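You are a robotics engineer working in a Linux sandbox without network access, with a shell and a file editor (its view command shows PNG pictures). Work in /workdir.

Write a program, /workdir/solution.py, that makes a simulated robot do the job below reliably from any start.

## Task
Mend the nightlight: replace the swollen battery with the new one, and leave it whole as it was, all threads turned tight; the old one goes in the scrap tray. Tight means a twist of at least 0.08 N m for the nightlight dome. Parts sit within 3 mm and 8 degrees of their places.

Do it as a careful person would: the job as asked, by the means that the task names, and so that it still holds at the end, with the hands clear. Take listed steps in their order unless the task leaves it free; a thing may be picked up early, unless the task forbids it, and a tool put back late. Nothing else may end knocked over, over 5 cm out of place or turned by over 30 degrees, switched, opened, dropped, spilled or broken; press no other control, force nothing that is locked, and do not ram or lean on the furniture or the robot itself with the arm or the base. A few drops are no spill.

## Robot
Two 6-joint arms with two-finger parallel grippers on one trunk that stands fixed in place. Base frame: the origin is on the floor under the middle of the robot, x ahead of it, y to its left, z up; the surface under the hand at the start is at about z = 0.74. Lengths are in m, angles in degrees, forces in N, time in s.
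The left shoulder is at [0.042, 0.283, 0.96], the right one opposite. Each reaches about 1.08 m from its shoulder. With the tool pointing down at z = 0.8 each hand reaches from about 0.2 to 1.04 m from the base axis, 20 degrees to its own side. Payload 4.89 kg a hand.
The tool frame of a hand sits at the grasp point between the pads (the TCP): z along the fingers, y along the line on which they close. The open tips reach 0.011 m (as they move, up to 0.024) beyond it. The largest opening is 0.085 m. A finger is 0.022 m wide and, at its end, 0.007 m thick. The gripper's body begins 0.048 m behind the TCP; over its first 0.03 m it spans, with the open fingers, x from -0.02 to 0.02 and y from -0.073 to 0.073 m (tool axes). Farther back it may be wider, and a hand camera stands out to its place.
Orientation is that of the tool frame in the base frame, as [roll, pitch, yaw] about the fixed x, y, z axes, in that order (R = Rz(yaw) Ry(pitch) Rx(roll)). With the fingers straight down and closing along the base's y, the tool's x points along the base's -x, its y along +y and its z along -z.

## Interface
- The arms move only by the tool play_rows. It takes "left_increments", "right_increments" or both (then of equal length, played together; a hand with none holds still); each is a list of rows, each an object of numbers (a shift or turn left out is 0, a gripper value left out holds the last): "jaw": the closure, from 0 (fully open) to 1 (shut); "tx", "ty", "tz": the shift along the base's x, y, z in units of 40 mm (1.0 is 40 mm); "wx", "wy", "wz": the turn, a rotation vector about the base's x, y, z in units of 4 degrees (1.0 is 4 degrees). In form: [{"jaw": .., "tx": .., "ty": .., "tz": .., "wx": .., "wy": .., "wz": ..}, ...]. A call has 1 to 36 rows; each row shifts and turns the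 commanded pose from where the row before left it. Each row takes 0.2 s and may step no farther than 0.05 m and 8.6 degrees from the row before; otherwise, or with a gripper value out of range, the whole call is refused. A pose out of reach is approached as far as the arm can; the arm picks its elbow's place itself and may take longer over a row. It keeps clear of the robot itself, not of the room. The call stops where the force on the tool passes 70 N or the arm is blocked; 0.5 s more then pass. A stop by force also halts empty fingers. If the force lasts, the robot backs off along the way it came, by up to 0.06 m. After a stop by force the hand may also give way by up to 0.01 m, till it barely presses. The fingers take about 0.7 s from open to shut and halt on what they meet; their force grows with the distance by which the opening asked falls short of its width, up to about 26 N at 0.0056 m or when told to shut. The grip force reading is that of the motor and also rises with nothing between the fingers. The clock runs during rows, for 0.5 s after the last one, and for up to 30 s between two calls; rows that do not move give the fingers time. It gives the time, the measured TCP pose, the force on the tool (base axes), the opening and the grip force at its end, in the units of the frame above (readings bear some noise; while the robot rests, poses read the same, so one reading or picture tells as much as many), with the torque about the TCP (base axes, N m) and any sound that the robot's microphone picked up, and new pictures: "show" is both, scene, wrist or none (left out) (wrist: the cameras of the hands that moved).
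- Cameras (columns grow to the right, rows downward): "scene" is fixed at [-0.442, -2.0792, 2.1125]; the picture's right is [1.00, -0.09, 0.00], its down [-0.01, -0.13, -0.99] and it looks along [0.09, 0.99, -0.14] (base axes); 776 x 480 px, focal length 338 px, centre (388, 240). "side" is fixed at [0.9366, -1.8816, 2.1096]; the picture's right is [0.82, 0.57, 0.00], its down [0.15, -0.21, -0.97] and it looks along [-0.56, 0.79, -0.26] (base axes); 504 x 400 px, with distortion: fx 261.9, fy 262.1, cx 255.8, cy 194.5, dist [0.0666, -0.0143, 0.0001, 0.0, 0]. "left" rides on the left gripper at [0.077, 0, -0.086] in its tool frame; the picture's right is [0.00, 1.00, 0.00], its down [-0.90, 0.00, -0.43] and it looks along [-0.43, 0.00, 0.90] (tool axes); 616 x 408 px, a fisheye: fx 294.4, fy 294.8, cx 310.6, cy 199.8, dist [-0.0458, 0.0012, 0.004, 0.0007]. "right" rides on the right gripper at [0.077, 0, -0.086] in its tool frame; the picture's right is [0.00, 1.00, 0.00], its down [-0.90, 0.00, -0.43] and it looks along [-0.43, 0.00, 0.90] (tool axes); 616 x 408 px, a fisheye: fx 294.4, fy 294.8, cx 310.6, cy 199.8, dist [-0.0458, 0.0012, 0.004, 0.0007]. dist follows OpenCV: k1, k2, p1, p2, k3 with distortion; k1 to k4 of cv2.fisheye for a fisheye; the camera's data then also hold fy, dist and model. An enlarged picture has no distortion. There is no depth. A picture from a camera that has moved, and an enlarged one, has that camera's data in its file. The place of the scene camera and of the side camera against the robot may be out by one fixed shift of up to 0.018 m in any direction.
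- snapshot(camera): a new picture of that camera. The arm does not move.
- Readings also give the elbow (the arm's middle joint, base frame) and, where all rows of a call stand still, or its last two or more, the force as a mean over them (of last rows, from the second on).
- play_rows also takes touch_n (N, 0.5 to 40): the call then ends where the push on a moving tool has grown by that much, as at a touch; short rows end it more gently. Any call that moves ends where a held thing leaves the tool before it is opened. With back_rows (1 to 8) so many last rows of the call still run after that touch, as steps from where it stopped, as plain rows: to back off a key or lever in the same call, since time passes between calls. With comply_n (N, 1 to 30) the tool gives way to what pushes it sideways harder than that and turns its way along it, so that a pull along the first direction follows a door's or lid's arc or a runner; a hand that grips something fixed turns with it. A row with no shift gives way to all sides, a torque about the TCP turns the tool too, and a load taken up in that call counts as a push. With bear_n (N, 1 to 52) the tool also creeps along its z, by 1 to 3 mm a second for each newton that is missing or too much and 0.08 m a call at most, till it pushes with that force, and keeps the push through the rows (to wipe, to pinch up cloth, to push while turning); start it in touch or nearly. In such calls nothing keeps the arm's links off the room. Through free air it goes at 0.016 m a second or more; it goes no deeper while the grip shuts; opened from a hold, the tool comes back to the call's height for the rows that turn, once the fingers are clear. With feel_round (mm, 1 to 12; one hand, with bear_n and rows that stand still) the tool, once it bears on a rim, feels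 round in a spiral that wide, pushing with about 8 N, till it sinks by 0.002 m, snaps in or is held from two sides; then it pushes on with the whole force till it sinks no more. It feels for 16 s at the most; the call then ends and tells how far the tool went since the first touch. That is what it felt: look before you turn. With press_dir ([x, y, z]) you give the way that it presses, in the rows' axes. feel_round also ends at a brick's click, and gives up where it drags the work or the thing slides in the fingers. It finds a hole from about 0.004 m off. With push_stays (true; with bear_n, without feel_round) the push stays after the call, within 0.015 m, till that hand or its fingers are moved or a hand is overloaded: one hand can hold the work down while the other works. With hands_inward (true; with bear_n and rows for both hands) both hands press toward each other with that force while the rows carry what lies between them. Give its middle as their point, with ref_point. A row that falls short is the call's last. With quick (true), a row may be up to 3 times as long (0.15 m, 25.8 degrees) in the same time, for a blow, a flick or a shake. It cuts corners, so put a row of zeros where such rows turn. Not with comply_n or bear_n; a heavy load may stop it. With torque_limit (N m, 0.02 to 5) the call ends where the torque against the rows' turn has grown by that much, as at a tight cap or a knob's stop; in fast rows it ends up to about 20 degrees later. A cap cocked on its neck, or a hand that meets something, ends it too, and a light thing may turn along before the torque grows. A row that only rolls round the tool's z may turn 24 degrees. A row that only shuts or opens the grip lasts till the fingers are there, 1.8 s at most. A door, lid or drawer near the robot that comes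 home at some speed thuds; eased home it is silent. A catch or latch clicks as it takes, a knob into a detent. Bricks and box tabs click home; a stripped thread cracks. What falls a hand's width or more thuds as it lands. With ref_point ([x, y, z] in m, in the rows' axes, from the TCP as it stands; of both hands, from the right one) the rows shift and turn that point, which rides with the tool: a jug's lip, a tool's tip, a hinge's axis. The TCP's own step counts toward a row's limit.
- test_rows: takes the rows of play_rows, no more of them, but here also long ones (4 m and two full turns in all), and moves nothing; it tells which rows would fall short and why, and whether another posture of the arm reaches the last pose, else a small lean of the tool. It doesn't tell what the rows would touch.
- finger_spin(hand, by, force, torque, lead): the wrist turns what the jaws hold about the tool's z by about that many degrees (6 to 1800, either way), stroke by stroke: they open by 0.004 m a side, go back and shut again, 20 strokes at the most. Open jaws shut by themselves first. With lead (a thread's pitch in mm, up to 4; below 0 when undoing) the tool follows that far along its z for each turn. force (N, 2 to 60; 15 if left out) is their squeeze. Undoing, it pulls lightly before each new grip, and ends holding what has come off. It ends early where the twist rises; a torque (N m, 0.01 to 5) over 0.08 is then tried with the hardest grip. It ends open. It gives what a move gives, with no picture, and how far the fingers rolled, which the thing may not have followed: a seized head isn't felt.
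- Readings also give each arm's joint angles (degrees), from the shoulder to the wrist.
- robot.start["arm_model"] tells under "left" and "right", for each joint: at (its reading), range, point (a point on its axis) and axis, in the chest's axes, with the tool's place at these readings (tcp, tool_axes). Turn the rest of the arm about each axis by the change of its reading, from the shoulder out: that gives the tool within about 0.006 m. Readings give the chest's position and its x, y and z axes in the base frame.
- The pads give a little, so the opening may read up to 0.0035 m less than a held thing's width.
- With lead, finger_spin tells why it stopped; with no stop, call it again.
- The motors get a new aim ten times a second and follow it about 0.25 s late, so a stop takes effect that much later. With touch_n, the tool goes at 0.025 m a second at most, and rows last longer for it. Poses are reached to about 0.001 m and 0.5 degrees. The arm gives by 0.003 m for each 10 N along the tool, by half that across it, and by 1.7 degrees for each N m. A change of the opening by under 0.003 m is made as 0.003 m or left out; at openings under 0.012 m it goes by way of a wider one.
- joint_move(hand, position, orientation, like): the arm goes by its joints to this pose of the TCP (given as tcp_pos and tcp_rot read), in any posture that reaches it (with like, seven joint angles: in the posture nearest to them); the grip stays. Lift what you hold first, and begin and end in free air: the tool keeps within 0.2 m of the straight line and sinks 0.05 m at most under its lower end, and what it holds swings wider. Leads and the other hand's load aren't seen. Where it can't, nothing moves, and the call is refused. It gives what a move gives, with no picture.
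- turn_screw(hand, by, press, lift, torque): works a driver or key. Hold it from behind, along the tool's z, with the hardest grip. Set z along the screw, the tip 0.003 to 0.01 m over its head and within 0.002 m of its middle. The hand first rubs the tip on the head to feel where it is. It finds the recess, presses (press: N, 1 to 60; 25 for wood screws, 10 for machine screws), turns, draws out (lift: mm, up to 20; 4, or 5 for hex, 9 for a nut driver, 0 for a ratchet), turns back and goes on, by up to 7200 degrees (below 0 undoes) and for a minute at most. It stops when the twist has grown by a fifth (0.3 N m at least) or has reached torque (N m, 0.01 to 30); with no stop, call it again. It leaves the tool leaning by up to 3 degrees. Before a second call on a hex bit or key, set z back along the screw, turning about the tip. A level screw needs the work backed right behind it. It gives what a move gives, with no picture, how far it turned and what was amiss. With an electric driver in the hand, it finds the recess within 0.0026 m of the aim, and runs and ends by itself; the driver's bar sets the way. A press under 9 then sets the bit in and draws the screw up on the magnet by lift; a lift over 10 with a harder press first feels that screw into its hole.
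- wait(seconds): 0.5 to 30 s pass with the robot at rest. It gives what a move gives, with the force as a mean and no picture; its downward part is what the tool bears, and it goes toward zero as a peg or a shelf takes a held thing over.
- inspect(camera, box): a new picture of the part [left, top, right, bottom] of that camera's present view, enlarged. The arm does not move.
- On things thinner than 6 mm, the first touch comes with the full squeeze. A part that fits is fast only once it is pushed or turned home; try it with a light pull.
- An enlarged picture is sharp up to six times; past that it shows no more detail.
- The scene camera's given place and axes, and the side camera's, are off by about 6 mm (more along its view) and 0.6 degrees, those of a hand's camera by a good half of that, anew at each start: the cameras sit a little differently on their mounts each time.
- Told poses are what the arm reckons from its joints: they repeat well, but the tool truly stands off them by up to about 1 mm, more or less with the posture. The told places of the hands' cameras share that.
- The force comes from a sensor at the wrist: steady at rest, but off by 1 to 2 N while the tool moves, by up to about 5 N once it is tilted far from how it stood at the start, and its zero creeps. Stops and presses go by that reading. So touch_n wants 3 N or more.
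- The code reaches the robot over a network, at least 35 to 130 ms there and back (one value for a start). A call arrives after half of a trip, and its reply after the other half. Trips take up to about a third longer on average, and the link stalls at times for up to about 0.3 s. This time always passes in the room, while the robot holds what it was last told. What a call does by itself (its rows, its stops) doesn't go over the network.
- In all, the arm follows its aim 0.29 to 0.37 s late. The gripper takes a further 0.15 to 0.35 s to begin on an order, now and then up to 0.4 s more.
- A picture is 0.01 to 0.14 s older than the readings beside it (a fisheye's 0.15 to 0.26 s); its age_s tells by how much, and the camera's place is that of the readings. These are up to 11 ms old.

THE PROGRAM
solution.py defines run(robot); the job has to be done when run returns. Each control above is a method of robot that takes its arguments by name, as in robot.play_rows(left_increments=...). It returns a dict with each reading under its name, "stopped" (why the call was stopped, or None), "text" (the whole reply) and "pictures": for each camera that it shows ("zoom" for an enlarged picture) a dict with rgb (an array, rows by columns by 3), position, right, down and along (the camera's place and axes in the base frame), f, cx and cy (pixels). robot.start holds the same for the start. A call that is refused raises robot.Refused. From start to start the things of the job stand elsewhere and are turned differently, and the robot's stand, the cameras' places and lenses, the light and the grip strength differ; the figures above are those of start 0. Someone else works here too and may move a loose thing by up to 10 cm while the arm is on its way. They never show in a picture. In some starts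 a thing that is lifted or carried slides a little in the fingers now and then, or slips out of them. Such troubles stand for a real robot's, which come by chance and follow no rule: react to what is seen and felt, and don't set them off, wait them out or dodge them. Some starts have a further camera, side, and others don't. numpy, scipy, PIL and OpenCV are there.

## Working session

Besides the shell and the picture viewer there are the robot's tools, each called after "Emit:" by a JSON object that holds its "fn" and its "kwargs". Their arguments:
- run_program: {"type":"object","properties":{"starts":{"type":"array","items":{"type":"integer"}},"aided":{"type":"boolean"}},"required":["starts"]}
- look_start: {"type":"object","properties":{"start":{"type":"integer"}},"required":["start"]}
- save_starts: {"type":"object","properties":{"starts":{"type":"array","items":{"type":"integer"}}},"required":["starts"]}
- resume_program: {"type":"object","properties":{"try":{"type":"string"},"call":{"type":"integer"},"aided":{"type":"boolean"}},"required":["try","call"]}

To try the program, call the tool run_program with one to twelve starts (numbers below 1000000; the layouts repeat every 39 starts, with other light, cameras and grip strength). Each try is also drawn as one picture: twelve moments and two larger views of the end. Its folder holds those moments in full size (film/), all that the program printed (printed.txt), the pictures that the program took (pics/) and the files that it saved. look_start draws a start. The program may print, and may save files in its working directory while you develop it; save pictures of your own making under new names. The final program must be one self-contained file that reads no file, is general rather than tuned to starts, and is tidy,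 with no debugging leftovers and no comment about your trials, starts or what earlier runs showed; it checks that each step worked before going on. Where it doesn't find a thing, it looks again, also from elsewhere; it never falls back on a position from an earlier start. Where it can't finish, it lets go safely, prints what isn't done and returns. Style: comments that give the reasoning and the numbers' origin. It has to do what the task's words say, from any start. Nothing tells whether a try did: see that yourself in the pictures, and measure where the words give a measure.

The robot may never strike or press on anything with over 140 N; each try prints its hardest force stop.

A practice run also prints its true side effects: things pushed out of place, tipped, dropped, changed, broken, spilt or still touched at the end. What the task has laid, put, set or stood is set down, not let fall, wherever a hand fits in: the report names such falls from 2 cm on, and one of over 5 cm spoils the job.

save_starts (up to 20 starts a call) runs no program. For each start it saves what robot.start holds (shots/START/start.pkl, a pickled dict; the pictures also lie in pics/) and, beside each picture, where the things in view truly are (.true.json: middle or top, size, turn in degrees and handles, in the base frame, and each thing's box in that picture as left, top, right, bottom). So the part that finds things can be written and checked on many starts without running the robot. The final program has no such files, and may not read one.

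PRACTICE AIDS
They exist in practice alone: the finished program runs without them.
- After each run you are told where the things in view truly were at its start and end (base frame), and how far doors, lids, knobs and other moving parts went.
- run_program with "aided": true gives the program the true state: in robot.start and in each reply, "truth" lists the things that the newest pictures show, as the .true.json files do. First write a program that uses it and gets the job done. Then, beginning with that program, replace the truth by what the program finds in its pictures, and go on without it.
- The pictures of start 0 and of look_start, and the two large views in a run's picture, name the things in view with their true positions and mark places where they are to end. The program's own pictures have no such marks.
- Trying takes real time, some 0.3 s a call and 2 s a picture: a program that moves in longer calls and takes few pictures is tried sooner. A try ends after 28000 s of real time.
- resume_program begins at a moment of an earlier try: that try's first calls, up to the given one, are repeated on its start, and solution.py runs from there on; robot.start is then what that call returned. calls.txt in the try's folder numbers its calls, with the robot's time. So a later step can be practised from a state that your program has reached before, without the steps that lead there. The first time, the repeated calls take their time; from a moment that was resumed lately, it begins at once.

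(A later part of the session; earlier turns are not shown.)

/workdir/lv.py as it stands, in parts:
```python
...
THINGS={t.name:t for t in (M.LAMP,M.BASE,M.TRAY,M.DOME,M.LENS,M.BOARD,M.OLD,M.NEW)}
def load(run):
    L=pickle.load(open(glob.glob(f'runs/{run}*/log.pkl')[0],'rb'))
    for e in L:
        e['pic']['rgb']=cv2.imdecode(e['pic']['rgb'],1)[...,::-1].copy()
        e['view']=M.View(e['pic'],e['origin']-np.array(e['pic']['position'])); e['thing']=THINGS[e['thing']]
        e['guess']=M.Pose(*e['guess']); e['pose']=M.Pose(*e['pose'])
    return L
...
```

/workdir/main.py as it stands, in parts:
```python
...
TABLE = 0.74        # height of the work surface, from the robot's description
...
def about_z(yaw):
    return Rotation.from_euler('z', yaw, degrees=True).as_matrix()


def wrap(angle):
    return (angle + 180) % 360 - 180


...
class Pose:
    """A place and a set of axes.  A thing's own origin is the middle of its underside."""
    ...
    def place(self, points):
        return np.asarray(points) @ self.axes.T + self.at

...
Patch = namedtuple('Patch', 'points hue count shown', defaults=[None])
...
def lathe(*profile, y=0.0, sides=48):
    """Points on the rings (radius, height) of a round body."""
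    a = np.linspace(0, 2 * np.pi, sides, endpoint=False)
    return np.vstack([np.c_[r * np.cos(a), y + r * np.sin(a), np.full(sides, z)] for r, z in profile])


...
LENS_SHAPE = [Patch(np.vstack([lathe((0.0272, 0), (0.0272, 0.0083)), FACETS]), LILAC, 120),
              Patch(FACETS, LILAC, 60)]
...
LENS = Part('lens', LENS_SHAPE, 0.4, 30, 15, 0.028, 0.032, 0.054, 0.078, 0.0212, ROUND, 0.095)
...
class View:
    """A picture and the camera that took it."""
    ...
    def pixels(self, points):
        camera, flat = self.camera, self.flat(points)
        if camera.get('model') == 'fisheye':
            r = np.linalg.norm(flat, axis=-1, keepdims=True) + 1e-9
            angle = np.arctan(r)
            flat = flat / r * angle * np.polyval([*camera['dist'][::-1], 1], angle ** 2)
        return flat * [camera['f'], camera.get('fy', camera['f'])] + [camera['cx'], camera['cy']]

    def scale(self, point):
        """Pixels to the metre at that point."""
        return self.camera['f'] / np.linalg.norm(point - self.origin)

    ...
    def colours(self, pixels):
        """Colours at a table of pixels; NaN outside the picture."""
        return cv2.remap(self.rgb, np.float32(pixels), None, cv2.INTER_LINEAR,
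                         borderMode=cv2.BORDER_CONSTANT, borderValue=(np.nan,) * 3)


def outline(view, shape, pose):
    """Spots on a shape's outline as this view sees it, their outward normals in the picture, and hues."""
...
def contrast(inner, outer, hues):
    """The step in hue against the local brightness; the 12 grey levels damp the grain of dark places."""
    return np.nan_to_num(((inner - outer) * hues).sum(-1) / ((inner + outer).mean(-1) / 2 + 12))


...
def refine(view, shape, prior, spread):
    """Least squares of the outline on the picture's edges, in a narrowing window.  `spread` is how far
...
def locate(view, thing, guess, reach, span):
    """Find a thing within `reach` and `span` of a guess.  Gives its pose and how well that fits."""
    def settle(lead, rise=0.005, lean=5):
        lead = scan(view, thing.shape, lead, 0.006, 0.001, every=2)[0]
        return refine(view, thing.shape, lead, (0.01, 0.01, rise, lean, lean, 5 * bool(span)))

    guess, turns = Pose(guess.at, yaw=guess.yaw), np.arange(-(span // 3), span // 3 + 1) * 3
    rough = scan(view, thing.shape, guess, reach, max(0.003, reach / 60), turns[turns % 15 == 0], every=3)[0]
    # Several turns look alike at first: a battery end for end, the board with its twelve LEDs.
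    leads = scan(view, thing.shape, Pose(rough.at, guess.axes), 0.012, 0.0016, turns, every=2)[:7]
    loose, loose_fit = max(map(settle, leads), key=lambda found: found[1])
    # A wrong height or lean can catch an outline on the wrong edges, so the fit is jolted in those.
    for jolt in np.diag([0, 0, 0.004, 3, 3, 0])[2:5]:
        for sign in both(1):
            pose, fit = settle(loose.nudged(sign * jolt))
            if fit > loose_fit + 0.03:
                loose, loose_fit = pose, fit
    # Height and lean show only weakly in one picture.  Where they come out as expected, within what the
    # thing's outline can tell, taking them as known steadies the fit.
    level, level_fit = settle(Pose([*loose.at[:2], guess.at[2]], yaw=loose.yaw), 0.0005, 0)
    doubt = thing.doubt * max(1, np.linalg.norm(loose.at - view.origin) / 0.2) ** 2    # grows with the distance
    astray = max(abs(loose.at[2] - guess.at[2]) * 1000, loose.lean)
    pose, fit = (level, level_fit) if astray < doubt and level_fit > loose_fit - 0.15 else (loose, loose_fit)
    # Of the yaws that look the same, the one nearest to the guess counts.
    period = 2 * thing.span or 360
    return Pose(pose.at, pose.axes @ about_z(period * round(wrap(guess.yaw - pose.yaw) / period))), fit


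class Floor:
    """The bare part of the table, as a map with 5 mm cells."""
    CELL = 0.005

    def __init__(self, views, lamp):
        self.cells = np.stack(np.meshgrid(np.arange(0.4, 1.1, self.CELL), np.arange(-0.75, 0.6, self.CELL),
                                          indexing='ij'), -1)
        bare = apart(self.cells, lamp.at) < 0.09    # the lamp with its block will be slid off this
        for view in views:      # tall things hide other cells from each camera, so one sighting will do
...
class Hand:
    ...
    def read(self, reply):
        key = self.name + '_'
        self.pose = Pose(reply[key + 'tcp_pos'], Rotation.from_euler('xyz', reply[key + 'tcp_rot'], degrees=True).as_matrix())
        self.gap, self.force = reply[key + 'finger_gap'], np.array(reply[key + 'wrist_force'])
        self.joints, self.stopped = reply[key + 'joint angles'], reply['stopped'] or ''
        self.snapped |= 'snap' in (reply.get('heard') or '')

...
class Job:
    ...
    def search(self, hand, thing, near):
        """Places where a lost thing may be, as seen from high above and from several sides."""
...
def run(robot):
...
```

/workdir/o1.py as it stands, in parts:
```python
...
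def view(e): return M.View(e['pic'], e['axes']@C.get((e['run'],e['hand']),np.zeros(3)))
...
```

```bash
cd /workdir && cat lv.py tv.py rl.py
```

```text
import pickle,cv2,numpy as np,sys,glob
import main as M, db
from o2 import draw
THINGS={t.name:t for t in (M.LAMP,M.BASE,M.TRAY,M.DOME,M.LENS,M.BOARD,M.OLD,M.NEW)}
def load(run):
    L=pickle.load(open(glob.glob(f'runs/{run}*/log.pkl')[0],'rb'))
    for e in L:
        e['pic']['rgb']=cv2.imdecode(e['pic']['rgb'],1)[...,::-1].copy()
        e['view']=M.View(e['pic'],e['origin']-np.array(e['pic']['position'])); e['thing']=THINGS[e['thing']]
        e['guess']=M.Pose(*e['guess']); e['pose']=M.Pose(*e['pose'])
    return L
if __name__=='__main__':
    L=load(sys.argv[1]); ks=[int(k) for k in sys.argv[2].split(',')]; w=int(sys.argv[3]) if len(sys.argv)>3 else 380
    db.show([draw(L[k]['view'],L[k]['thing'].shape,L[k]['pose']) for k in ks],1540//w,w,labels=[f"{k} {L[k]['thing'].name} {L[k]['fit']:.2f}" for k in ks])
import sys,numpy as np,main as M,lv
N={'dome':('nightlight dome',0.0595),'lens':('prism lens',0.016),'light board':('light board',0.014),'new battery':('new battery',0.009),'swollen battery':('swollen battery',0.009),'lamp base':('nightlight base',0.042),'nightlight':('nightlight base',0.042),'scrap tray':('scrap tray',0.006)}
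L=lv.load(sys.argv[1])
for k in map(int,sys.argv[2].split(',')):
    e=L[k]; n,h=N[e['thing'].name]; t=e['truth'][n]; c=np.array(t['centre']); lam=t['yaw']+90
    if 'base' in n: c[:2]+=M.about_z(lam)[:2,0]*0.011
    print(k,n,'err',np.round((e['pose'].place([0,0,h])-c)*1000,1),'yaw',round(M.wrap(e['pose'].yaw-lam),1),'lean',round(e['pose'].lean,1),'true',t['centre'],t['yaw'],t['tilt'])
import sys,numpy as np,main as M,lv
for run in sys.argv[1].split(','):
  for k,e in enumerate(lv.load(run)):
    if e['thing'].name in sys.argv[2:]:
        p,f=M.locate(e['view'],e['thing'],e['guess'],e['reach'],e['span'])
        print(run,k,e['thing'].name,f"was {e['fit']:.2f} {np.round(e['pose'].at*1000,1)} now {f:.2f} {np.round(p.at*1000,1)} lean {p.lean:.1f} yaw {p.yaw:.0f}")
```

```bash
cd /workdir && cp main.py main_v1.py && python3 - <<'E'
s=open('main.py').read()
old=s[s.index("    # Height and lean show only weakly in one picture."):s.index("    # Of the yaws that look the same")]
new='''    # Height and lean show only weakly in one picture.  Where they come out as expected, within what the
    # thing's outline can tell, taking them as known steadies the fit.  So does one that sank into the table.
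    ray = loose.place([0, 0, thing.top / 2]) - view.origin
    at = view.origin + ray * (guess.at[2] + thing.top / 2 - view.origin[2]) / ray[2]
    level, level_fit = settle(Pose([*at[:2], guess.at[2]], yaw=loose.yaw), 0.0005, 0)
    doubt = thing.doubt * max(1, np.linalg.norm(ray) / 0.2) ** 2    # grows with the distance
    expected = max(abs(loose.at[2] - guess.at[2]) * 1000, loose.lean) < doubt and level_fit > loose_fit - 0.15
    pose, fit = (level, level_fit) if expected or loose.at[2] < TABLE - 0.003 else (loose, loose_fit)
'''
s=s.replace(old,new)
open('main.py','w').write(s)
E
cat > rg.py <<'E'
# regression: re-run locate on logged pictures, compare with logged result and truth
import sys,glob,numpy as np,main as M,lv
from multiprocessing import Pool
N={'dome':('nightlight dome',0.0595),'lens':('prism lens',0.016),'light board':('light board',0.014),'new battery':('new battery',0.009),'swollen battery':('swollen battery',0.009),'lamp base':('nightlight base',0.042),'nightlight':('nightlight base',0.042),'scrap tray':('scrap tray',0.006)}
def err(e,p):
    n,h=N[e['thing'].name]; t=e['truth'].get(n)
    if not t: return None
    c=np.array(t['centre']); lam=t['yaw']+90
    if 'base' in n: c[:2]+=M.about_z(lam)[:2,0]*0.011
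    return (p.place([0,0,h])-c)*1000
def one(d):
    out=[]
    for k,e in enumerate(lv.load(d+'/')if 0 else lv.load(d)):
        if len(sys.argv)>2 and e['thing'].name not in sys.argv[2:]: continue
        p,f=M.locate(e['view'],e['thing'],e['guess'],e['reach'],e['span'])
        out.append((d,k,e['thing'].name,e['reach']>0.1,e['fit'],f,err(e,e['pose']),err(e,p),e['thing'].fit,p.lean))
    return out
if __name__=='__main__':
    ds=[d.split('/')[1]+'/' for r in sys.argv[1].split(',') for d in sorted(glob.glob(f'runs/{r}*'))]
    R=[r for o in Pool(2).map(one,ds) for r in o]
    for n in N:
        for far in (0,1):
            S=[r for r in R if r[2]==n and r[3]==far and r[6] is not None and min(r[4:6])>=r[8]]
            if S:
                a,b=(np.array([r[i] for r in S]) for i in (6,7))
                print(f"{n:16} far{far} n{len(S):3} fit {np.mean([r[4] for r in S]):.2f}->{np.mean([r[5] for r in S]):.2f} min {min(r[5] for r in S):.2f} xy rms {np.sqrt((a[:,:2]**2).sum(1).mean()):.2f}->{np.sqrt((b[:,:2]**2).sum(1).mean()):.2f} max {np.hypot(*a[:,:2].T).max():.1f}->{np.hypot(*b[:,:2].T).max():.1f} zmax {abs(a[:,2]).max():.1f}->{abs(b[:,2]).max():.1f}")
    for r in R:
        if (r[4]>=r[8])!=(r[5]>=r[8]) or (r[6] is not None and r[5]>=r[8] and np.linalg.norm(r[6]-r[7])>(3 if r[3] else 1.2)): print(r[:3],f'{r[4]:.2f}->{r[5]:.2f}',None if r[6] is None else np.round(r[6],1),None if r[7] is None else np.round(r[7],1),round(r[9],1))
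E
sed -i "s#glob.glob(f'runs/{run}\*/log.pkl')#glob.glob(f'runs/{run}log.pkl' if run.endswith('/') else f'runs/{run}*/log.pkl')#" lv.py; export OMP_NUM_THREADS=1 OPENBLAS_NUM_THREADS=1; time python3 rg.py 021,022
```

```text
dome             far0 n142 fit 0.68->0.68 min 0.46 xy rms 1.01->1.00 max 2.4->2.4 zmax 2.3->2.3
dome             far1 n  2 fit 0.57->0.57 min 0.52 xy rms 1.29->1.29 max 1.8->1.8 zmax 0.1->0.2
lens             far0 n 99 fit 0.61->0.51 min 0.40 xy rms 0.75->0.85 max 1.5->1.7 zmax 1.7->1.3
lens             far1 n  1 fit 1.00->0.56 min 0.56 xy rms 4.38->2.86 max 4.4->2.9 zmax 14.2->0.1
light board      far0 n182 fit 0.83->0.82 min 0.66 xy rms 0.80->0.80 max 1.9->1.8 zmax 2.1->2.1
new battery      far0 n 80 fit 0.85->0.84 min 0.78 xy rms 0.78->0.78 max 2.0->2.0 zmax 1.4->1.5
new battery      far1 n 20 fit 0.88->0.88 min 0.73 xy rms 2.77->3.11 max 4.5->6.1 zmax 8.7->6.8
swollen battery  far0 n 60 fit 0.84->0.84 min 0.77 xy rms 0.94->0.94 max 1.9->1.9 zmax 1.6->1.6
lamp base        far0 n 80 fit 0.67->0.66 min 0.49 xy rms 0.98->0.99 max 2.0->2.0 zmax 2.3->2.3
nightlight       far0 n 40 fit 0.54->0.54 min 0.47 xy rms 1.33->1.31 max 2.5->2.5 zmax 1.5->1.5
nightlight       far1 n 20 fit 0.66->0.65 min 0.56 xy rms 2.77->2.77 max 6.4->6.4 zmax 0.2->0.2
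scrap tray       far0 n 40 fit 0.76->0.77 min 0.72 xy rms 0.88->0.88 max 1.8->1.7 zmax 2.9->3.0
scrap tray       far1 n 20 fit 0.95->0.85 min 0.53 xy rms 3.07->2.75 max 5.5->4.9 zmax 8.0->2.2
('021_start14/', 1, 'new battery') 0.93->0.78 [-0.2  2.3 -7.7] [-3.3 -1.3 -0. ] 0.0
('021_start14/', 7, 'lens') 0.60->0.37 [ 0.9 -0.2 -0.6] [ 1.5 -0.4 -0.9] 0.0
('021_start14/', 29, 'lens') 0.48->0.36 [-0.   0.4 -0.9] [-0.2  0.3 -0.6] 0.0
('021_start20/', 7, 'lens') 0.51->0.39 [ 0.6  0.2 -0.7] [ 0.8  0.4 -0.8] 0.0
('021_start20/', 29, 'lens') 0.42->0.31 [ 0.3 -0.  -0.3] [ 0.6  0.1 -0.6] 0.0
('021_start23/', 29, 'lens') 0.47->0.35 [-0.4 -0.6 -0.2] [-0.4 -0.6 -0.1] 0.0
('021_start25/', 29, 'lens') 0.58->0.38 [ 0.5 -0.4  0.2] [ 0.6 -0.5  0. ] 0.0
('021_start26/', 29, 'lens') 0.47->0.33 [ 0.5 -0.4 -0.1] [ 0.6 -0.6 -0.4] 0.0
('022_start29/', 7, 'lens') 0.48->0.39 [0.6 0.3 0.3] [ 0.8  0.3 -0. ] 0.0
('022_start29/', 29, 'lens') 0.47->0.33 [1.  0.3 0.3] [1.3 0.3 0.1] 0.0
('022_start30/', 2, 'scrap tray') 0.93->0.71 [ 2.4  0.8 -4.1] [ 1.6  1.4 -0.2] 0.0
('022_start30/', 29, 'lens') 0.43->0.33 [ 1.   0.3 -0.1] [ 1.3  0.4 -0.3] 0.0
('022_start31/', 1, 'new battery') 0.97->0.97 [ 1.1 -0.5 -6. ] [-0.6 -1.2 -2.7] 14.0
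('022_start31/', 29, 'lens') 0.49->0.39 [ 0.2 -0.5 -0.4] [ 0.1 -0.5 -0.4] 0.0
('022_start32/', 1, 'new battery') 0.77->0.90 [-0.5  0.6  0. ] [ 6.1  0.3 -6.2] 16.1
('022_start32/', 2, 'scrap tray') 0.96->0.68 [ 3.1 -3.3 -6.5] [ 1.4 -1.3 -0.1] 0.0
('022_start32/', 29, 'lens') 0.42->0.31 [ 0.1  0.4 -0.8] [ 0.2  0.4 -0.8] 0.0
('022_start34/', 32, 'lens') 0.56->0.39 [-0.1  0.4  0.6] [0.4 0.2 0.1] 0.0
('022_start35/', 2, 'scrap tray') 0.94->0.53 [ 1.5 -0.9 -8. ] [-1.1  1.2 -0.1] 0.0
('022_start35/', 29, 'lens') 0.42->0.26 [ 0.8  0.2 -0.9] [ 0.6  0.2 -1. ] 0.0
('022_start37/', 2, 'scrap tray') 0.99->0.74 [ 1.6 -5.3 -7.4] [-1.  -3.3 -0.2] 0.0
('022_start37/', 7, 'lens') 0.44->0.37 [ 0.  -0.6 -1.2] [ 0.3 -0.7 -1.4] 0.0
('022_start37/', 29, 'lens') 1.00->0.56 [  2.1  -3.8 -14.2] [-2.6 -1.2 -0.1] 0.0
('022_start37/', 31, 'lens') 0.59->0.19 [ 1.4 -6.8 -7.9] [  1.6  -4.6 -13.5] 0.0
('022_start37/', 32, 'lens') 0.51->0.27 [ 6.4  4.8 -6. ] [ 7.   5.3 -7.1] 0.0
('022_start37/', 33, 'lens') 0.54->0.31 [ 5.   4.2 -8.5] [ 3.6  3.9 -7.6] 0.0
('022_start37/', 34, 'lens') 0.68->0.26 [-0.3 -0.7 -0.6] [ 7.6  0.4 -7.6] 0.0
('022_start37/', 35, 'lens') 0.53->0.39 [ 0.5 -0.6 -0.8] [ 7.9 -1.4 -7.8] 0.0
('022_start37/', 37, 'lens') 0.49->0.38 [-0.1 -0.  -1.1] [-0.2 -0.1 -0.9] 0.0
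('022_start38/', 29, 'lens') 0.46->0.32 [ 0.6  0.4 -0.1] [ 1.1  0.5 -0.5] 0.0
('022_start39/', 29, 'lens') 0.44->0.37 [-0.2 -1.   0.1] [ 0.4 -0.7 -0.6] 0.0
('022_start46/', 7, 'lens') 0.52->0.36 [ 1.1 -0.2 -0.1] [ 1.3 -0.3 -0.4] 0.0
('022_start46/', 29, 'lens') 0.46->0.33 [ 0.4  0.2 -0.2] [ 0.6  0.1 -0.4] 0.0
real	3m12.850s
user	5m46.215s
sys	0m3.983s
```

```bash
cd /workdir && python3 - <<'E'
s=open('lv.py').read()
old=s[s.index("def load(run):"):s.index("if __name__")]
new='''def load(run):
    import json,os
    f=glob.glob(f'runs/{run}log.pkl' if run.endswith('/') else f'runs/{run}*/log.pkl')[0]; L=pickle.load(open(f,'rb'))
    J=[(j,json.load(open(j))) for j in sorted(glob.glob(os.path.dirname(f)+'/pics/*.json')) if 'true' not in j]
    for e in L:
        c=[j for j,m in J if int(os.path.basename(j)[:3])<=e['call'] and 'position' in m and np.allclose(m['position'],e['pic']['position'],atol=2e-4) and abs(m.get('f',m.get('fx',0))-e['pic']['f'])<0.2]
        e['pic']['rgb']=(cv2.imread(c[-1][:-4]+'png') if c else cv2.imdecode(e['pic']['rgb'],1))[...,::-1].copy(); e['png']=bool(c)
        e['view']=M.View(e['pic'],e['origin']-np.array(e['pic']['position'])); e['thing']=THINGS[e['thing']]
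        e['guess']=M.Pose(*e['guess']); e['pose']=M.Pose(*e['pose'])
    return L
'''
open('lv.py','w').write(s.replace(old,new))
E
python3 -c "
import lv
L=lv.load('022_start37'); print(sum(e['png'] for e in L),len(L))"
python3 - <<'E'
import glob,re,collections,numpy as np
D=collections.defaultdict(list)
for f in glob.glob('/workdir/runs/02[12]*/log.txt')+glob.glob('/workdir/runs/019*/log.txt'):
    prev=''
    for l in open(f):
        m=re.search(r'SEE #\d+ (.*) fit ([\d.]+)( LOW)? at \[.*, ([\d.]+)\] .* d (\[)?',l)
        if m and m.group(5) and not m.group(3):
            st=prev.split()[3]
            D[(m.group(1),st.split('.')[0],'seated' if 'is_seated' in st else 'inhand' if 'lower_into' in st else 'round' if 'reach_round' in st else 'find')].append(float(m.group(2)))
        elif not l.startswith(' '): prev=l
for k in sorted(D): print(k,len(D[k]),'min',min(D[k]),'med',np.median(D[k]))
E
export OMP_NUM_THREADS=1 OPENBLAS_NUM_THREADS=1; time python3 rg.py 021,022 lens "scrap tray" "new battery"
```

```text
2 45
('dome', 'fit_dome', 'find') 5 min 0.73 med 0.77
('dome', 'fit_dome', 'inhand') 4 min 0.54 med 0.55
('dome', 'fit_dome', 'round') 5 min 0.53 med 0.64
('dome', 'fit_dome', 'seated') 8 min 0.74 med 0.8
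('dome', 'park', 'find') 24 min 0.72 med 0.79
('dome', 'park', 'round') 24 min 0.5 med 0.61
('dome', 'put_back', 'find') 21 min 0.64 med 0.74
('dome', 'put_back', 'inhand') 20 min 0.46 med 0.525
('dome', 'put_back', 'round') 21 min 0.48 med 0.6
('dome', 'put_back', 'seated') 40 min 0.72 med 0.78
('lamp base', 'fit_board', 'find') 4 min 0.7 med 0.71
('lamp base', 'fit_new_battery', 'find') 52 min 0.48 med 0.615
('lamp base', 'fit_new_battery', 'seated') 20 min 0.69 med 0.74
('lamp base', 'put_back', 'find') 20 min 0.66 med 0.71
('lens', 'fit_lens', 'find') 4 min 0.48 med 0.51
('lens', 'fit_lens', 'inhand') 4 min 0.63 med 0.685
('lens', 'fit_lens', 'round') 4 min 0.45 med 0.45999999999999996
('lens', 'fit_lens', 'seated') 4 min 0.56 med 0.59
('lens', 'park', 'find') 24 min 0.48 med 0.595
('lens', 'park', 'round') 24 min 0.44 med 0.6
('lens', 'put_back', 'find') 22 min 0.47 med 0.53
('lens', 'put_back', 'inhand') 20 min 0.53 med 0.7
('lens', 'put_back', 'round') 22 min 0.42 med 0.485
('lens', 'put_back', 'seated') 20 min 0.49 med 0.615
('light board', 'fit_board', 'find') 4 min 1.0 med 1.0
('light board', 'fit_board', 'inhand') 4 min 0.78 med 0.79
('light board', 'fit_board', 'round') 4 min 0.73 med 0.75
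('light board', 'fit_board', 'seated') 4 min 0.91 med 0.915
('light board', 'park', 'find') 24 min 0.91 med 0.92
('light board', 'park', 'round') 24 min 0.69 med 0.71
('light board', 'put_back', 'find') 62 min 0.73 med 0.93
('light board', 'put_back', 'inhand') 20 min 0.76 med 0.79
('light board', 'put_back', 'round') 20 min 0.69 med 0.75
('light board', 'put_back', 'seated') 40 min 0.67 med 0.81
('new battery', 'fit_new_battery', 'find') 25 min 0.88 med 0.9
('new battery', 'fit_new_battery', 'inhand') 24 min 0.81 med 0.82
('new battery', 'fit_new_battery', 'round') 25 min 0.87 med 0.88
('new battery', 'fit_new_battery', 'seated') 24 min 0.78 med 0.79
('nightlight', 'fetch_lamp', 'find') 24 min 0.49 med 0.54
('nightlight', 'return_lamp', 'find') 24 min 0.46 med 0.525
('scrap tray', 'scrap_old_battery', 'find') 48 min 0.73 med 0.77
('swollen battery', 'scrap_old_battery', 'find') 48 min 0.78 med 0.87
('swollen battery', 'scrap_old_battery', 'round') 24 min 0.77 med 0.79
lens             far0 n 99 fit 0.61->0.51 min 0.40 xy rms 0.75->0.85 max 1.5->1.7 zmax 1.7->1.3
lens             far1 n  1 fit 1.00->0.56 min 0.56 xy rms 4.38->2.86 max 4.4->2.9 zmax 14.2->0.1
new battery      far0 n 80 fit 0.85->0.84 min 0.78 xy rms 0.78->0.78 max 2.0->2.0 zmax 1.4->1.5
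new battery      far1 n 20 fit 0.88->0.87 min 0.74 xy rms 2.77->2.92 max 4.5->4.9 zmax 8.7->6.0
scrap tray       far0 n 40 fit 0.76->0.77 min 0.72 xy rms 0.88->0.88 max 1.8->1.7 zmax 2.9->3.0
scrap tray       far1 n 20 fit 0.95->0.85 min 0.53 xy rms 3.07->2.75 max 5.5->4.9 zmax 8.0->2.2
('021_start14/', 1, 'new battery') 0.93->0.76 [-0.2  2.3 -7.7] [-3.4 -1.3  0. ] 0.0
('021_start14/', 7, 'lens') 0.60->0.37 [ 0.9 -0.2 -0.6] [ 1.5 -0.4 -0.9] 0.0
('021_start14/', 29, 'lens') 0.48->0.36 [-0.   0.4 -0.9] [-0.2  0.3 -0.6] 0.0
('021_start20/', 7, 'lens') 0.51->0.39 [ 0.6  0.2 -0.7] [ 0.8  0.4 -0.8] 0.0
('021_start20/', 29, 'lens') 0.42->0.31 [ 0.3 -0.  -0.3] [ 0.6  0.1 -0.6] 0.0
('021_start23/', 29, 'lens') 0.47->0.35 [-0.4 -0.6 -0.2] [-0.4 -0.6 -0.1] 0.0
('021_start25/', 29, 'lens') 0.58->0.38 [ 0.5 -0.4  0.2] [ 0.6 -0.5  0. ] 0.0
('021_start26/', 1, 'new battery') 0.94->0.78 [ 4.1  1.1 -8.7] [-1.6 -0.7 -0. ] 0.0
('021_start26/', 29, 'lens') 0.47->0.33 [ 0.5 -0.4 -0.1] [ 0.6 -0.6 -0.4] 0.0
('022_start29/', 7, 'lens') 0.48->0.39 [0.6 0.3 0.3] [ 0.8  0.3 -0. ] 0.0
('022_start29/', 29, 'lens') 0.47->0.33 [1.  0.3 0.3] [1.3 0.3 0.1] 0.0
('022_start30/', 2, 'scrap tray') 0.93->0.71 [ 2.4  0.8 -4.1] [ 1.6  1.4 -0.2] 0.0
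('022_start30/', 29, 'lens') 0.43->0.33 [ 1.   0.3 -0.1] [ 1.3  0.4 -0.3] 0.0
('022_start31/', 29, 'lens') 0.49->0.39 [ 0.2 -0.5 -0.4] [ 0.1 -0.5 -0.4] 0.0
('022_start32/', 1, 'new battery') 0.77->0.90 [-0.5  0.6  0. ] [ 4.9  0.6 -4.6] 16.0
('022_start32/', 2, 'scrap tray') 0.96->0.68 [ 3.1 -3.3 -6.5] [ 1.4 -1.3 -0.1] 0.0
('022_start32/', 29, 'lens') 0.42->0.31 [ 0.1  0.4 -0.8] [ 0.2  0.4 -0.8] 0.0
('022_start34/', 32, 'lens') 0.56->0.39 [-0.1  0.4  0.6] [0.4 0.2 0.1] 0.0
('022_start35/', 2, 'scrap tray') 0.94->0.53 [ 1.5 -0.9 -8. ] [-1.1  1.2 -0.1] 0.0
('022_start35/', 29, 'lens') 0.42->0.26 [ 0.8  0.2 -0.9] [ 0.6  0.2 -1. ] 0.0
('022_start37/', 2, 'scrap tray') 0.99->0.74 [ 1.6 -5.3 -7.4] [-1.  -3.3 -0.2] 0.0
('022_start37/', 7, 'lens') 0.44->0.37 [ 0.  -0.6 -1.2] [ 0.3 -0.7 -1.4] 0.0
('022_start37/', 29, 'lens') 1.00->0.56 [  2.1  -3.8 -14.2] [-2.6 -1.2 -0.1] 0.0
('022_start37/', 31, 'lens') 0.59->0.19 [ 1.4 -6.8 -7.9] [  1.6  -4.6 -13.5] 0.0
('022_start37/', 32, 'lens') 0.51->0.27 [ 6.4  4.8 -6. ] [ 7.   5.3 -7.1] 0.0
('022_start37/', 33, 'lens') 0.54->0.31 [ 5.   4.2 -8.5] [ 3.6  3.9 -7.6] 0.0
('022_start37/', 34, 'lens') 0.68->0.26 [-0.3 -0.7 -0.6] [ 7.6  0.4 -7.6] 0.0
('022_start37/', 35, 'lens') 0.53->0.39 [ 0.5 -0.6 -0.8] [ 7.9 -1.4 -7.8] 0.0
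('022_start37/', 37, 'lens') 0.49->0.38 [-0.1 -0.  -1.1] [-0.2 -0.1 -0.9] 0.0
('022_start38/', 29, 'lens') 0.46->0.32 [ 0.6  0.4 -0.1] [ 1.1  0.5 -0.5] 0.0
('022_start39/', 29, 'lens') 0.44->0.37 [-0.2 -1.   0.1] [ 0.4 -0.7 -0.6] 0.0
('022_start46/', 7, 'lens') 0.52->0.36 [ 1.1 -0.2 -0.1] [ 1.3 -0.3 -0.4] 0.0
('022_start46/', 29, 'lens') 0.46->0.33 [ 0.4  0.2 -0.2] [ 0.6  0.1 -0.4] 0.0
real	1m5.426s
user	1m56.108s
sys	0m3.001s
```

```bash
cd /workdir && ls runs/022_start37/pics | wc -l; ls runs/022_start37/pics | tr '\n' ' ' | cut -c1-900; cat runs/022_start37/pics/020_zoom.json 2>/dev/null| head -c 600; df -h /workdir | tail -1; du -sh runs
```

```text
98
000_left.json 000_left.png 000_right.json 000_right.png 000_scene.json 000_scene.png 000_side.json 000_side.png 003_zoom.json 003_zoom.png 007_zoom.json 007_zoom.png 009_left.json 009_left.png 012_right.json 012_right.png 020_zoom.json 020_zoom.png 032_zoom.json 032_zoom.png 035_zoom.json 035_zoom.png 058_zoom.json 058_zoom.png 061_zoom.json 061_zoom.png 079_zoom.json 079_zoom.png 083_zoom.json 083_zoom.png 100_zoom.json 100_zoom.png 104_zoom.json 104_zoom.png 113_zoom.json 113_zoom.png 123_zoom.json 123_zoom.png 124_zoom.json 124_zoom.png 134_zoom.json 134_zoom.png 137_zoom.json 137_zoom.png 146_zoom.json 146_zoom.png 150_zoom.json 150_zoom.png 164_zoom.json 164_zoom.png 167_zoom.json 167_zoom.png 171_zoom.json 171_zoom.png 181_zoom.json 181_zoom.png 185_zoom.json 185_zoom.png 188_zoom.json 188_zoom.png 196_zoom.json 196_zoom.png 209_zoom.json 209_zoom.png 213_zoom.json 213_zoom.png 217
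{"position": [0.5932, 0.2225, 0.9458], "right": [0.6883, 0.7255, 0.004], "down": [0.4586, -0.4394, 0.7724], "along": [0.562, -0.5298, -0.6351], "f": 638.0, "cx": 309.8, "cy": 155.1, "age_s": 0.221}/dev/vda        252G  3.2G   78G   4% /
1.6G	runs
```

```bash
cd /workdir && python3 - <<'E'
s=open('lv.py').read()
a=s.index("        c=[j for j,m in J"); b=s.index("        e['view']=")
s=s[:a]+'''        jp=cv2.imdecode(e['pic']['rgb'],1)
        c=[cv2.imread(j[:-4]+'png') for j,m in J if 'position' in m and np.allclose(m['position'],e['pic']['position'],atol=2e-4)]
        c=sorted((x for x in c if x.shape==jp.shape),key=lambda x:cv2.absdiff(x,jp).mean())
        e['pic']['rgb']=(c[0] if c else jp)[...,::-1].copy(); e['png']=bool(c)
'''+s[b:]
open('lv.py','w').write(s)
E
python3 -c "
import lv
L=lv.load('022_start37'); print(sum(e['png'] for e in L),len(L))"
export OMP_NUM_THREADS=1 OPENBLAS_NUM_THREADS=1; time python3 rg.py 021,022 lens "scrap tray" "new battery"; python3 lv.py 022_start32 7,28,29,30 380
```

```text
45 45
lens             far0 n121 fit 0.59->0.59 min 0.41 xy rms 0.75->0.74 max 1.5->1.5 zmax 1.7->1.7
lens             far1 n  1 fit 1.00->0.68 min 0.68 xy rms 4.38->2.83 max 4.4->2.8 zmax 14.2->0.1
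new battery      far0 n 80 fit 0.85->0.85 min 0.79 xy rms 0.78->0.78 max 2.0->2.0 zmax 1.4->1.4
new battery      far1 n 20 fit 0.88->0.87 min 0.74 xy rms 2.77->2.92 max 4.5->4.9 zmax 8.7->6.0
scrap tray       far0 n 40 fit 0.76->0.77 min 0.73 xy rms 0.88->0.88 max 1.8->1.8 zmax 2.9->2.9
scrap tray       far1 n 20 fit 0.95->0.89 min 0.54 xy rms 3.07->2.72 max 5.5->5.0 zmax 8.0->0.3
('021_start14/', 1, 'new battery') 0.93->0.76 [-0.2  2.3 -7.7] [-3.4 -1.3  0. ] 0.0
('021_start20/', 2, 'scrap tray') 1.00->0.74 [ 1.2 -0.4 -3.7] [ 0.5  0.2 -0.2] 0.0
('021_start26/', 1, 'new battery') 0.94->0.78 [ 4.1  1.1 -8.7] [-1.6 -0.7 -0. ] 0.0
('022_start30/', 2, 'scrap tray') 0.93->0.76 [ 2.4  0.8 -4.1] [ 1.4  1.6 -0.2] 0.0
('022_start32/', 1, 'new battery') 0.77->0.90 [-0.5  0.6  0. ] [ 4.9  0.6 -4.6] 16.0
('022_start32/', 2, 'scrap tray') 0.96->0.74 [ 3.1 -3.3 -6.5] [ 1.1 -1.1 -0.2] 0.0
('022_start35/', 2, 'scrap tray') 0.94->0.54 [ 1.5 -0.9 -8. ] [-1.3  0.9 -0.1] 0.0
('022_start37/', 2, 'scrap tray') 0.99->0.80 [ 1.6 -5.3 -7.4] [-1.1 -3.3 -0.2] 0.0
('022_start37/', 29, 'lens') 1.00->0.68 [  2.1  -3.8 -14.2] [-2.5 -1.3 -0.1] 0.0
('022_start37/', 31, 'lens') 0.59->0.28 [ 1.4 -6.8 -7.9] [  1.6  -4.3 -13.3] 0.0
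('022_start37/', 32, 'lens') 0.51->0.33 [ 6.4  4.8 -6. ] [ 7.   5.6 -7.1] 0.0
('022_start37/', 33, 'lens') 0.54->0.34 [ 5.   4.2 -8.5] [ 3.8  4.  -7.8] 0.0
real	1m5.599s
user	1m56.433s
sys	0m2.862s
```

View /workdir/v/a.png

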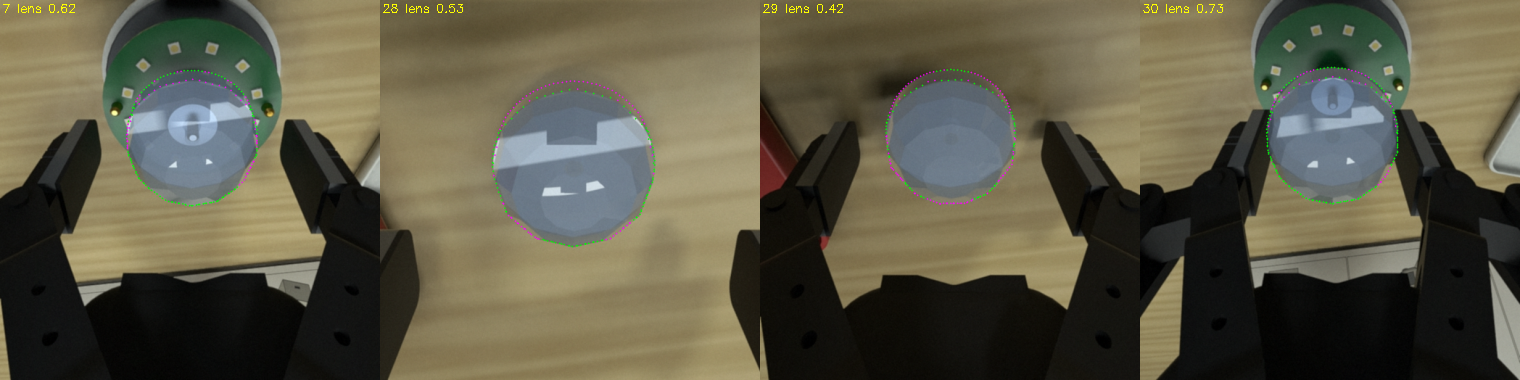

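```bash
cd /workdir && python3 - <<'E'
import lv,main as M,numpy as np,cv2
ims=[]
for run,k in (('022_start32',28),('022_start32',29),('022_start32',30),('021_start20',6),('021_start20',28),('021_start20',32)):
    e=lv.load(run)[k]; v=e['view']; c=v.pixels(e['pose'].place([0,0,0.014])).astype(int); r=int(0.036*v.scale(e['pose'].at))
    im=cv2.getRectSubPix(e['pic']['rgb'][...,::-1].copy(),(2*r,2*r),(float(c[0]),float(c[1]))); s=500/(2*r)
    im=cv2.resize(im,(500,500),interpolation=cv2.INTER_CUBIC); im=np.uint8(np.clip((im-40.)*1.6,0,255))
    for p in v.pixels(e['pose'].place(M.FACETS)): cv2.circle(im,tuple(((p-c+r)*s).astype(int).tolist()),2,(0,0,255),-1)
    for p in v.pixels(e['pose'].place(M.lathe((0.0272,0),sides=12))): cv2.circle(im,tuple(((p-c+r)*s).astype(int).tolist()),2,(0,255,0),-1)
    ims.append(im); print(e['thing'].name)
cv2.imwrite('v/a.png',np.vstack([np.hstack(ims[:3]),np.hstack(ims[3:])]))
E
```

```text
lens
lens
lens
lens
lens
lens
```

View /workdir/v/a.png

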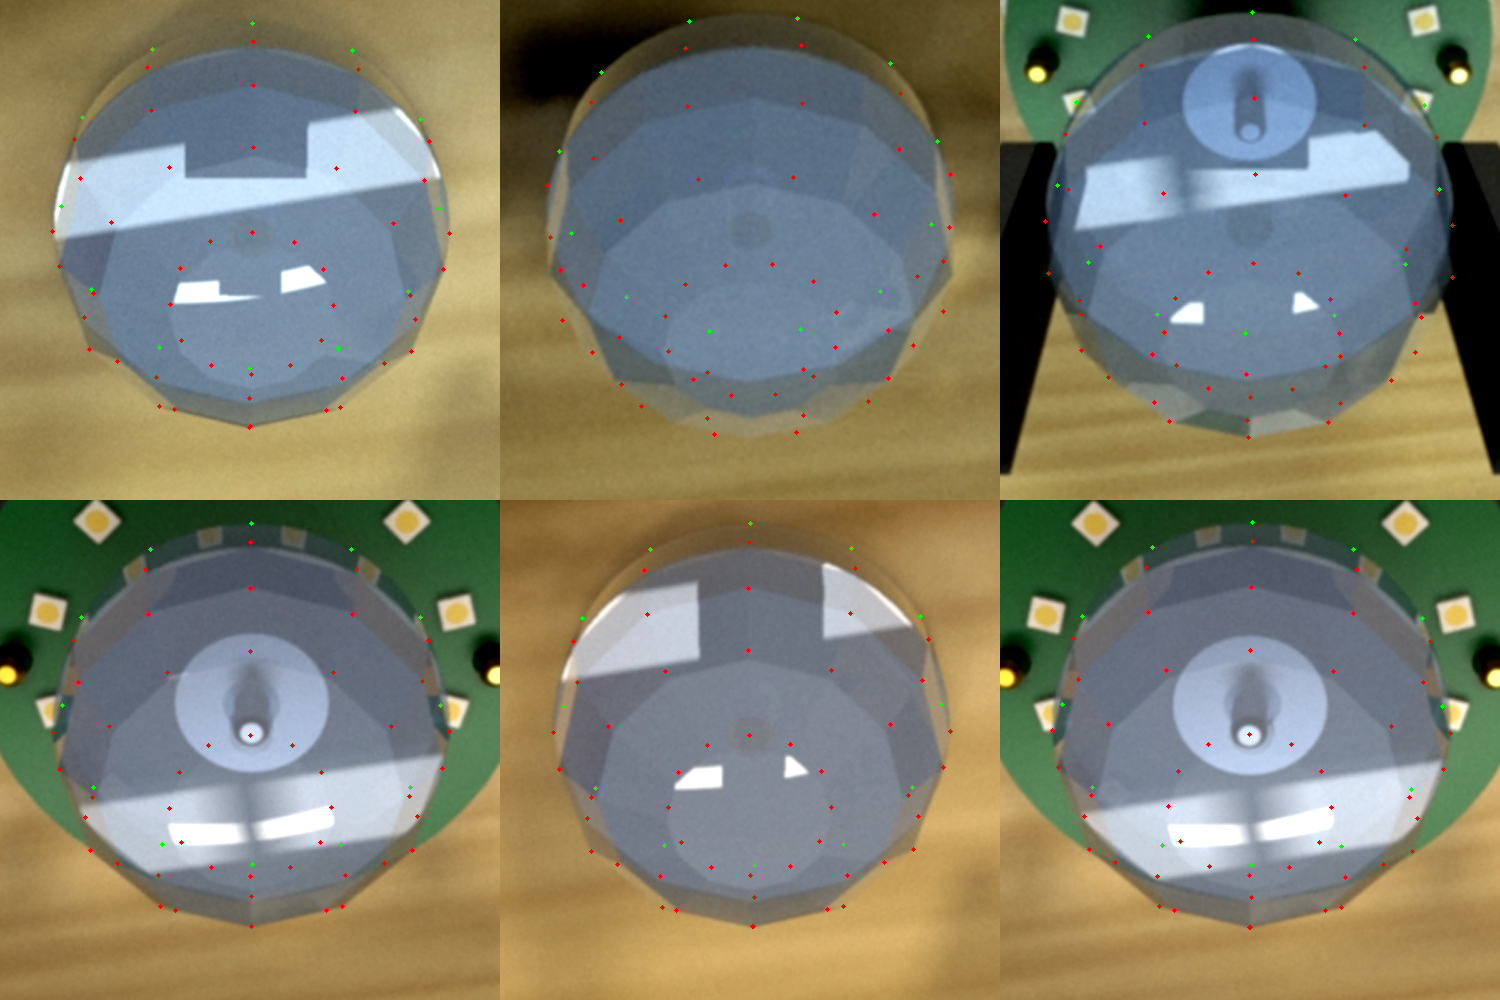

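```bash
cd /workdir && cat > ol.py <<'E'
import glob,numpy as np,main as M,lv,pickle
from scipy.optimize import minimize
E=[]
for d in sorted(glob.glob('runs/02[12]*'))[::2]:
    for e in lv.load(d.split('/')[1]+'/'):
        if e['thing'].name=='lens' and e['reach']<0.1 and e['fit']>0.4 and e['pose'].lean<2:
            t=e['truth']['prism lens']; c=np.array(t['centre'])
            e['p']=M.Pose([*e['pose'].at[:2],c[2]-0.016],yaw=t['yaw']+90); e['c']=c
            if t['tilt']<2: E.append(e)
print(len(E))
def core(x):
    x=np.array(x)/1000
    return M.Patch(np.vstack([M.lathe((x[0],x[1])),M.lathe((x[2],x[3]),(x[4],x[5]),(x[6],x[7]),sides=12)]),M.LILAC,100)
def score(x,w):
    s=0
    for e in E:
        sp,n,h=M.outline(e['view'],[core(x)],e['p']); px=e['view'].pixels(e['p'].place(sp)); a=n*w*e['view'].scale(e['p'].at)
        s+=M.contrast(e['view'].colours((px-a)[None]),e['view'].colours((px+a)[None]),h).clip(-.3,.3).mean()
    return -s/len(E)
x=[25.5,6,25.5,9,23.3,18,18.5,24]
for it,w in enumerate((0.0008,0.0005,0.0004)):
    r=minimize(score,x,args=(w,),method='Powell',options=dict(xtol=0.05,ftol=1e-3,maxfev=400)); x=r.x; print(np.round(x,2),r.fun)
    for e in E: e['p'],f=M.refine(e['view'],[M.LENS_SHAPE[0],core(x)],e['p'],(0.002,0.002,0,0,0,0))
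for name,sh in (('old',M.LENS_SHAPE),('core',[core(x)]),('outer+core',[M.LENS_SHAPE[0],core(x)])):
    R=[M.locate(e['view'],M.LENS._replace(shape=sh),e['guess'],e['reach'],e['span']) for e in E]
    er=np.array([(p.place([0,0,.016])-e['c'])*1000 for (p,f),e in zip(R,E)]); ye=np.array([(p.yaw-e['p'].yaw+15)%30-15 for (p,f),e in zip(R,E)])
    print(name,'fit',np.round(np.percentile([f for p,f in R],[0,10,50]),2),'err mean',er.mean(0).round(2),'sd',er.std(0).round(2),'yaw sd',ye.std().round(1),'max',abs(ye).max().round(1),'leans',sum(p.lean>0.1 for p,f in R))
E
export OMP_NUM_THREADS=1 OPENBLAS_NUM_THREADS=1; time python3 ol.py
```

```text
61
[26.99  9.57 27.63  9.5  19.85 24.67 19.19 26.35] -0.16653766
[27.07  9.26 25.15 12.41 18.36 27.19 19.27 26.33] -0.138489
[27.09  9.24 24.54 13.41 18.38 27.22 19.27 26.36] -0.11990344
old fit [0.43 0.47 0.56] err mean [ 0.45 -0.11 -0.29] sd [0.38 0.54 0.43] yaw sd 4.7 max 14.5 leans 2
core fit [0.47 0.51 0.7 ] err mean [ 0.22 -0.03 -0.04] sd [1.14 0.7  0.41] yaw sd 0.7 max 3.2 leans 5
outer+core fit [0.5  0.55 0.64] err mean [ 0.47 -0.12 -0.21] sd [0.38 0.53 0.41] yaw sd 3.1 max 14.0 leans 2
real	0m30.486s
user	0m30.079s
sys	0m0.380s
```

```bash
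cd /workdir && python3 - <<'E'
s=open('main.py').read()
old=s[s.index("    pose, fit = (level, level_fit) if expected"):s.index("class Floor:")]
new='''    pose = level if expected or loose.at[2] < TABLE - 0.003 else loose
    # Of the yaws that look the same, the one nearest to the guess counts.
    period = 2 * thing.span or 360
    pose = Pose(pose.at, pose.axes @ about_z(period * round(wrap(guess.yaw - pose.yaw) / period)))
    return pose, max(level_fit, loose_fit)


'''
open('main.py','w').write(s.replace(old,new))
s=open('ol.py').read()
s=s[:s.index("def core(x)")]+'''
P,L,LI=M.Patch,M.lathe,M.LILAC
def ring(r,z,sides=12,n=80): return P(L((r/1000,z/1000),sides=sides),LI,n)
def score(sh,w):
    s=0
    for e in E:
        sp,n,h=M.outline(e['view'],sh,e['p']); px=e['view'].pixels(e['p'].place(sp)); a=n*w*e['view'].scale(e['p'].at)
        s+=M.contrast(e['view'].colours((px-a)[None]),e['view'].colours((px+a)[None]),h).clip(-.3,.3).mean()
    return s/len(E)
for e in E: e['p'],f=M.refine(e['view'],M.LENS_SHAPE,e['p'],(0.002,0.002,0,0,0,0))
for sides in (12,48):
    G={(r,z):score([ring(r,z,sides)],0.0005) for r in np.arange(23,28.1,0.5) for z in range(0,24,1)}
    print(sides,[(k,round(v,3)) for k,v in sorted(G.items(),key=lambda kv:-kv[1])[:10]])
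'''
open('ol2.py','w').write(s)
E
export OMP_NUM_THREADS=1 OPENBLAS_NUM_THREADS=1; time python3 ol2.py | sed 's/np.float[0-9]*//g'
```

```text
61
12 [(((27.5), 10), (0.097)), (((27.5), 9), (0.089)), (((28.0), 9), (0.089)), (((28.0), 10), (0.086)), (((25.0), 19), (0.08)), (((27.5), 11), (0.076)), (((28.0), 11), (0.075)), (((25.0), 18), (0.072)), (((27.0), 10), (0.068)), (((28.0), 8), (0.068))]
48 [(((27.0), 10), (0.108)), (((27.0), 9), (0.102)), (((27.5), 9), (0.087)), (((27.5), 10), (0.081)), (((27.0), 11), (0.081)), (((26.5), 10), (0.075)), (((24.5), 19), (0.074)), (((27.5), 11), (0.072)), (((27.0), 8), (0.071)), (((24.5), 18), (0.068))]
real	0m12.289s
user	0m11.905s
sys	0m0.377s
```

```bash
cd /workdir && python3 - <<'E'
s=open('ol2.py').read()
s=s[:s.index("for e in E: e['p'],f=M.refine")]+'''
F=L((0.0275,0.0097),(0.025,0.0188),(0.0198,0.026),(0.01,0.0287),sides=12)
hull=P(np.vstack([L((0.0272,0),(0.0272,0.0097)),F]),LI,120)
for name,sh in (('old',M.LENS_SHAPE),('old+ring',M.LENS_SHAPE+[ring(27,9.7,48)]),('hull+ring',[hull,ring(27,9.7,48)]),('F+ring',[P(F,LI,100),ring(27,9.7,48)]),
   ('hull+ring+12',[hull,ring(27,9.7,48),ring(25,18.8,12,60)]),('F+ring+12',[P(F,LI,100),ring(27,9.7,48),ring(25,18.8,12,60)])):
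    R=[M.locate(e['view'],M.LENS._replace(shape=sh),e['guess'],e['reach'],e['span']) for e in E]
    er=np.array([(p.place([0,0,.016])-e['c'])*1000 for (p,f),e in zip(R,E)]); ye=np.array([(p.yaw-e['p'].yaw+15)%30-15 for (p,f),e in zip(R,E)])
    print(name,'fit',np.round(np.percentile([f for p,f in R],[0,10,50]),2),'err mean',er.mean(0).round(2),'sd',er.std(0).round(2),'yaw sd',ye.std().round(1),'max',abs(ye).max().round(1),'leans',sum(p.lean>0.1 for p,f in R))
'''
open('ol3.py','w').write(s)
E
export OMP_NUM_THREADS=1 OPENBLAS_NUM_THREADS=1; time python3 ol3.py
```

```text
61
old fit [0.43 0.48 0.57] err mean [ 0.45 -0.11 -0.29] sd [0.38 0.54 0.43] yaw sd 4.7 max 14.5 leans 2
old+ring fit [0.4  0.49 0.6 ] err mean [ 0.14 -0.06 -0.19] sd [1.29 0.61 0.44] yaw sd 5.7 max 14.9 leans 4
hull+ring fit [0.4  0.5  0.58] err mean [ 0.48 -0.11 -0.31] sd [0.74 0.54 0.56] yaw sd 5.3 max 14.9 leans 2
F+ring fit [0.28 0.46 0.64] err mean [-0.98  0.25 -0.2 ] sd [2.37 0.9  1.21] yaw sd 7.0 max 14.0 leans 20
hull+ring+12 fit [0.32 0.44 0.53] err mean [ 0.63 -0.12 -0.46] sd [1.38 0.56 1.41] yaw sd 5.1 max 14.7 leans 0
F+ring+12 fit [0.32 0.46 0.55] err mean [-0.58  0.13 -0.02] sd [2.37 0.82 1.14] yaw sd 6.2 max 14.9 leans 10
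real	0m47.271s
user	0m46.840s
sys	0m0.376s
```

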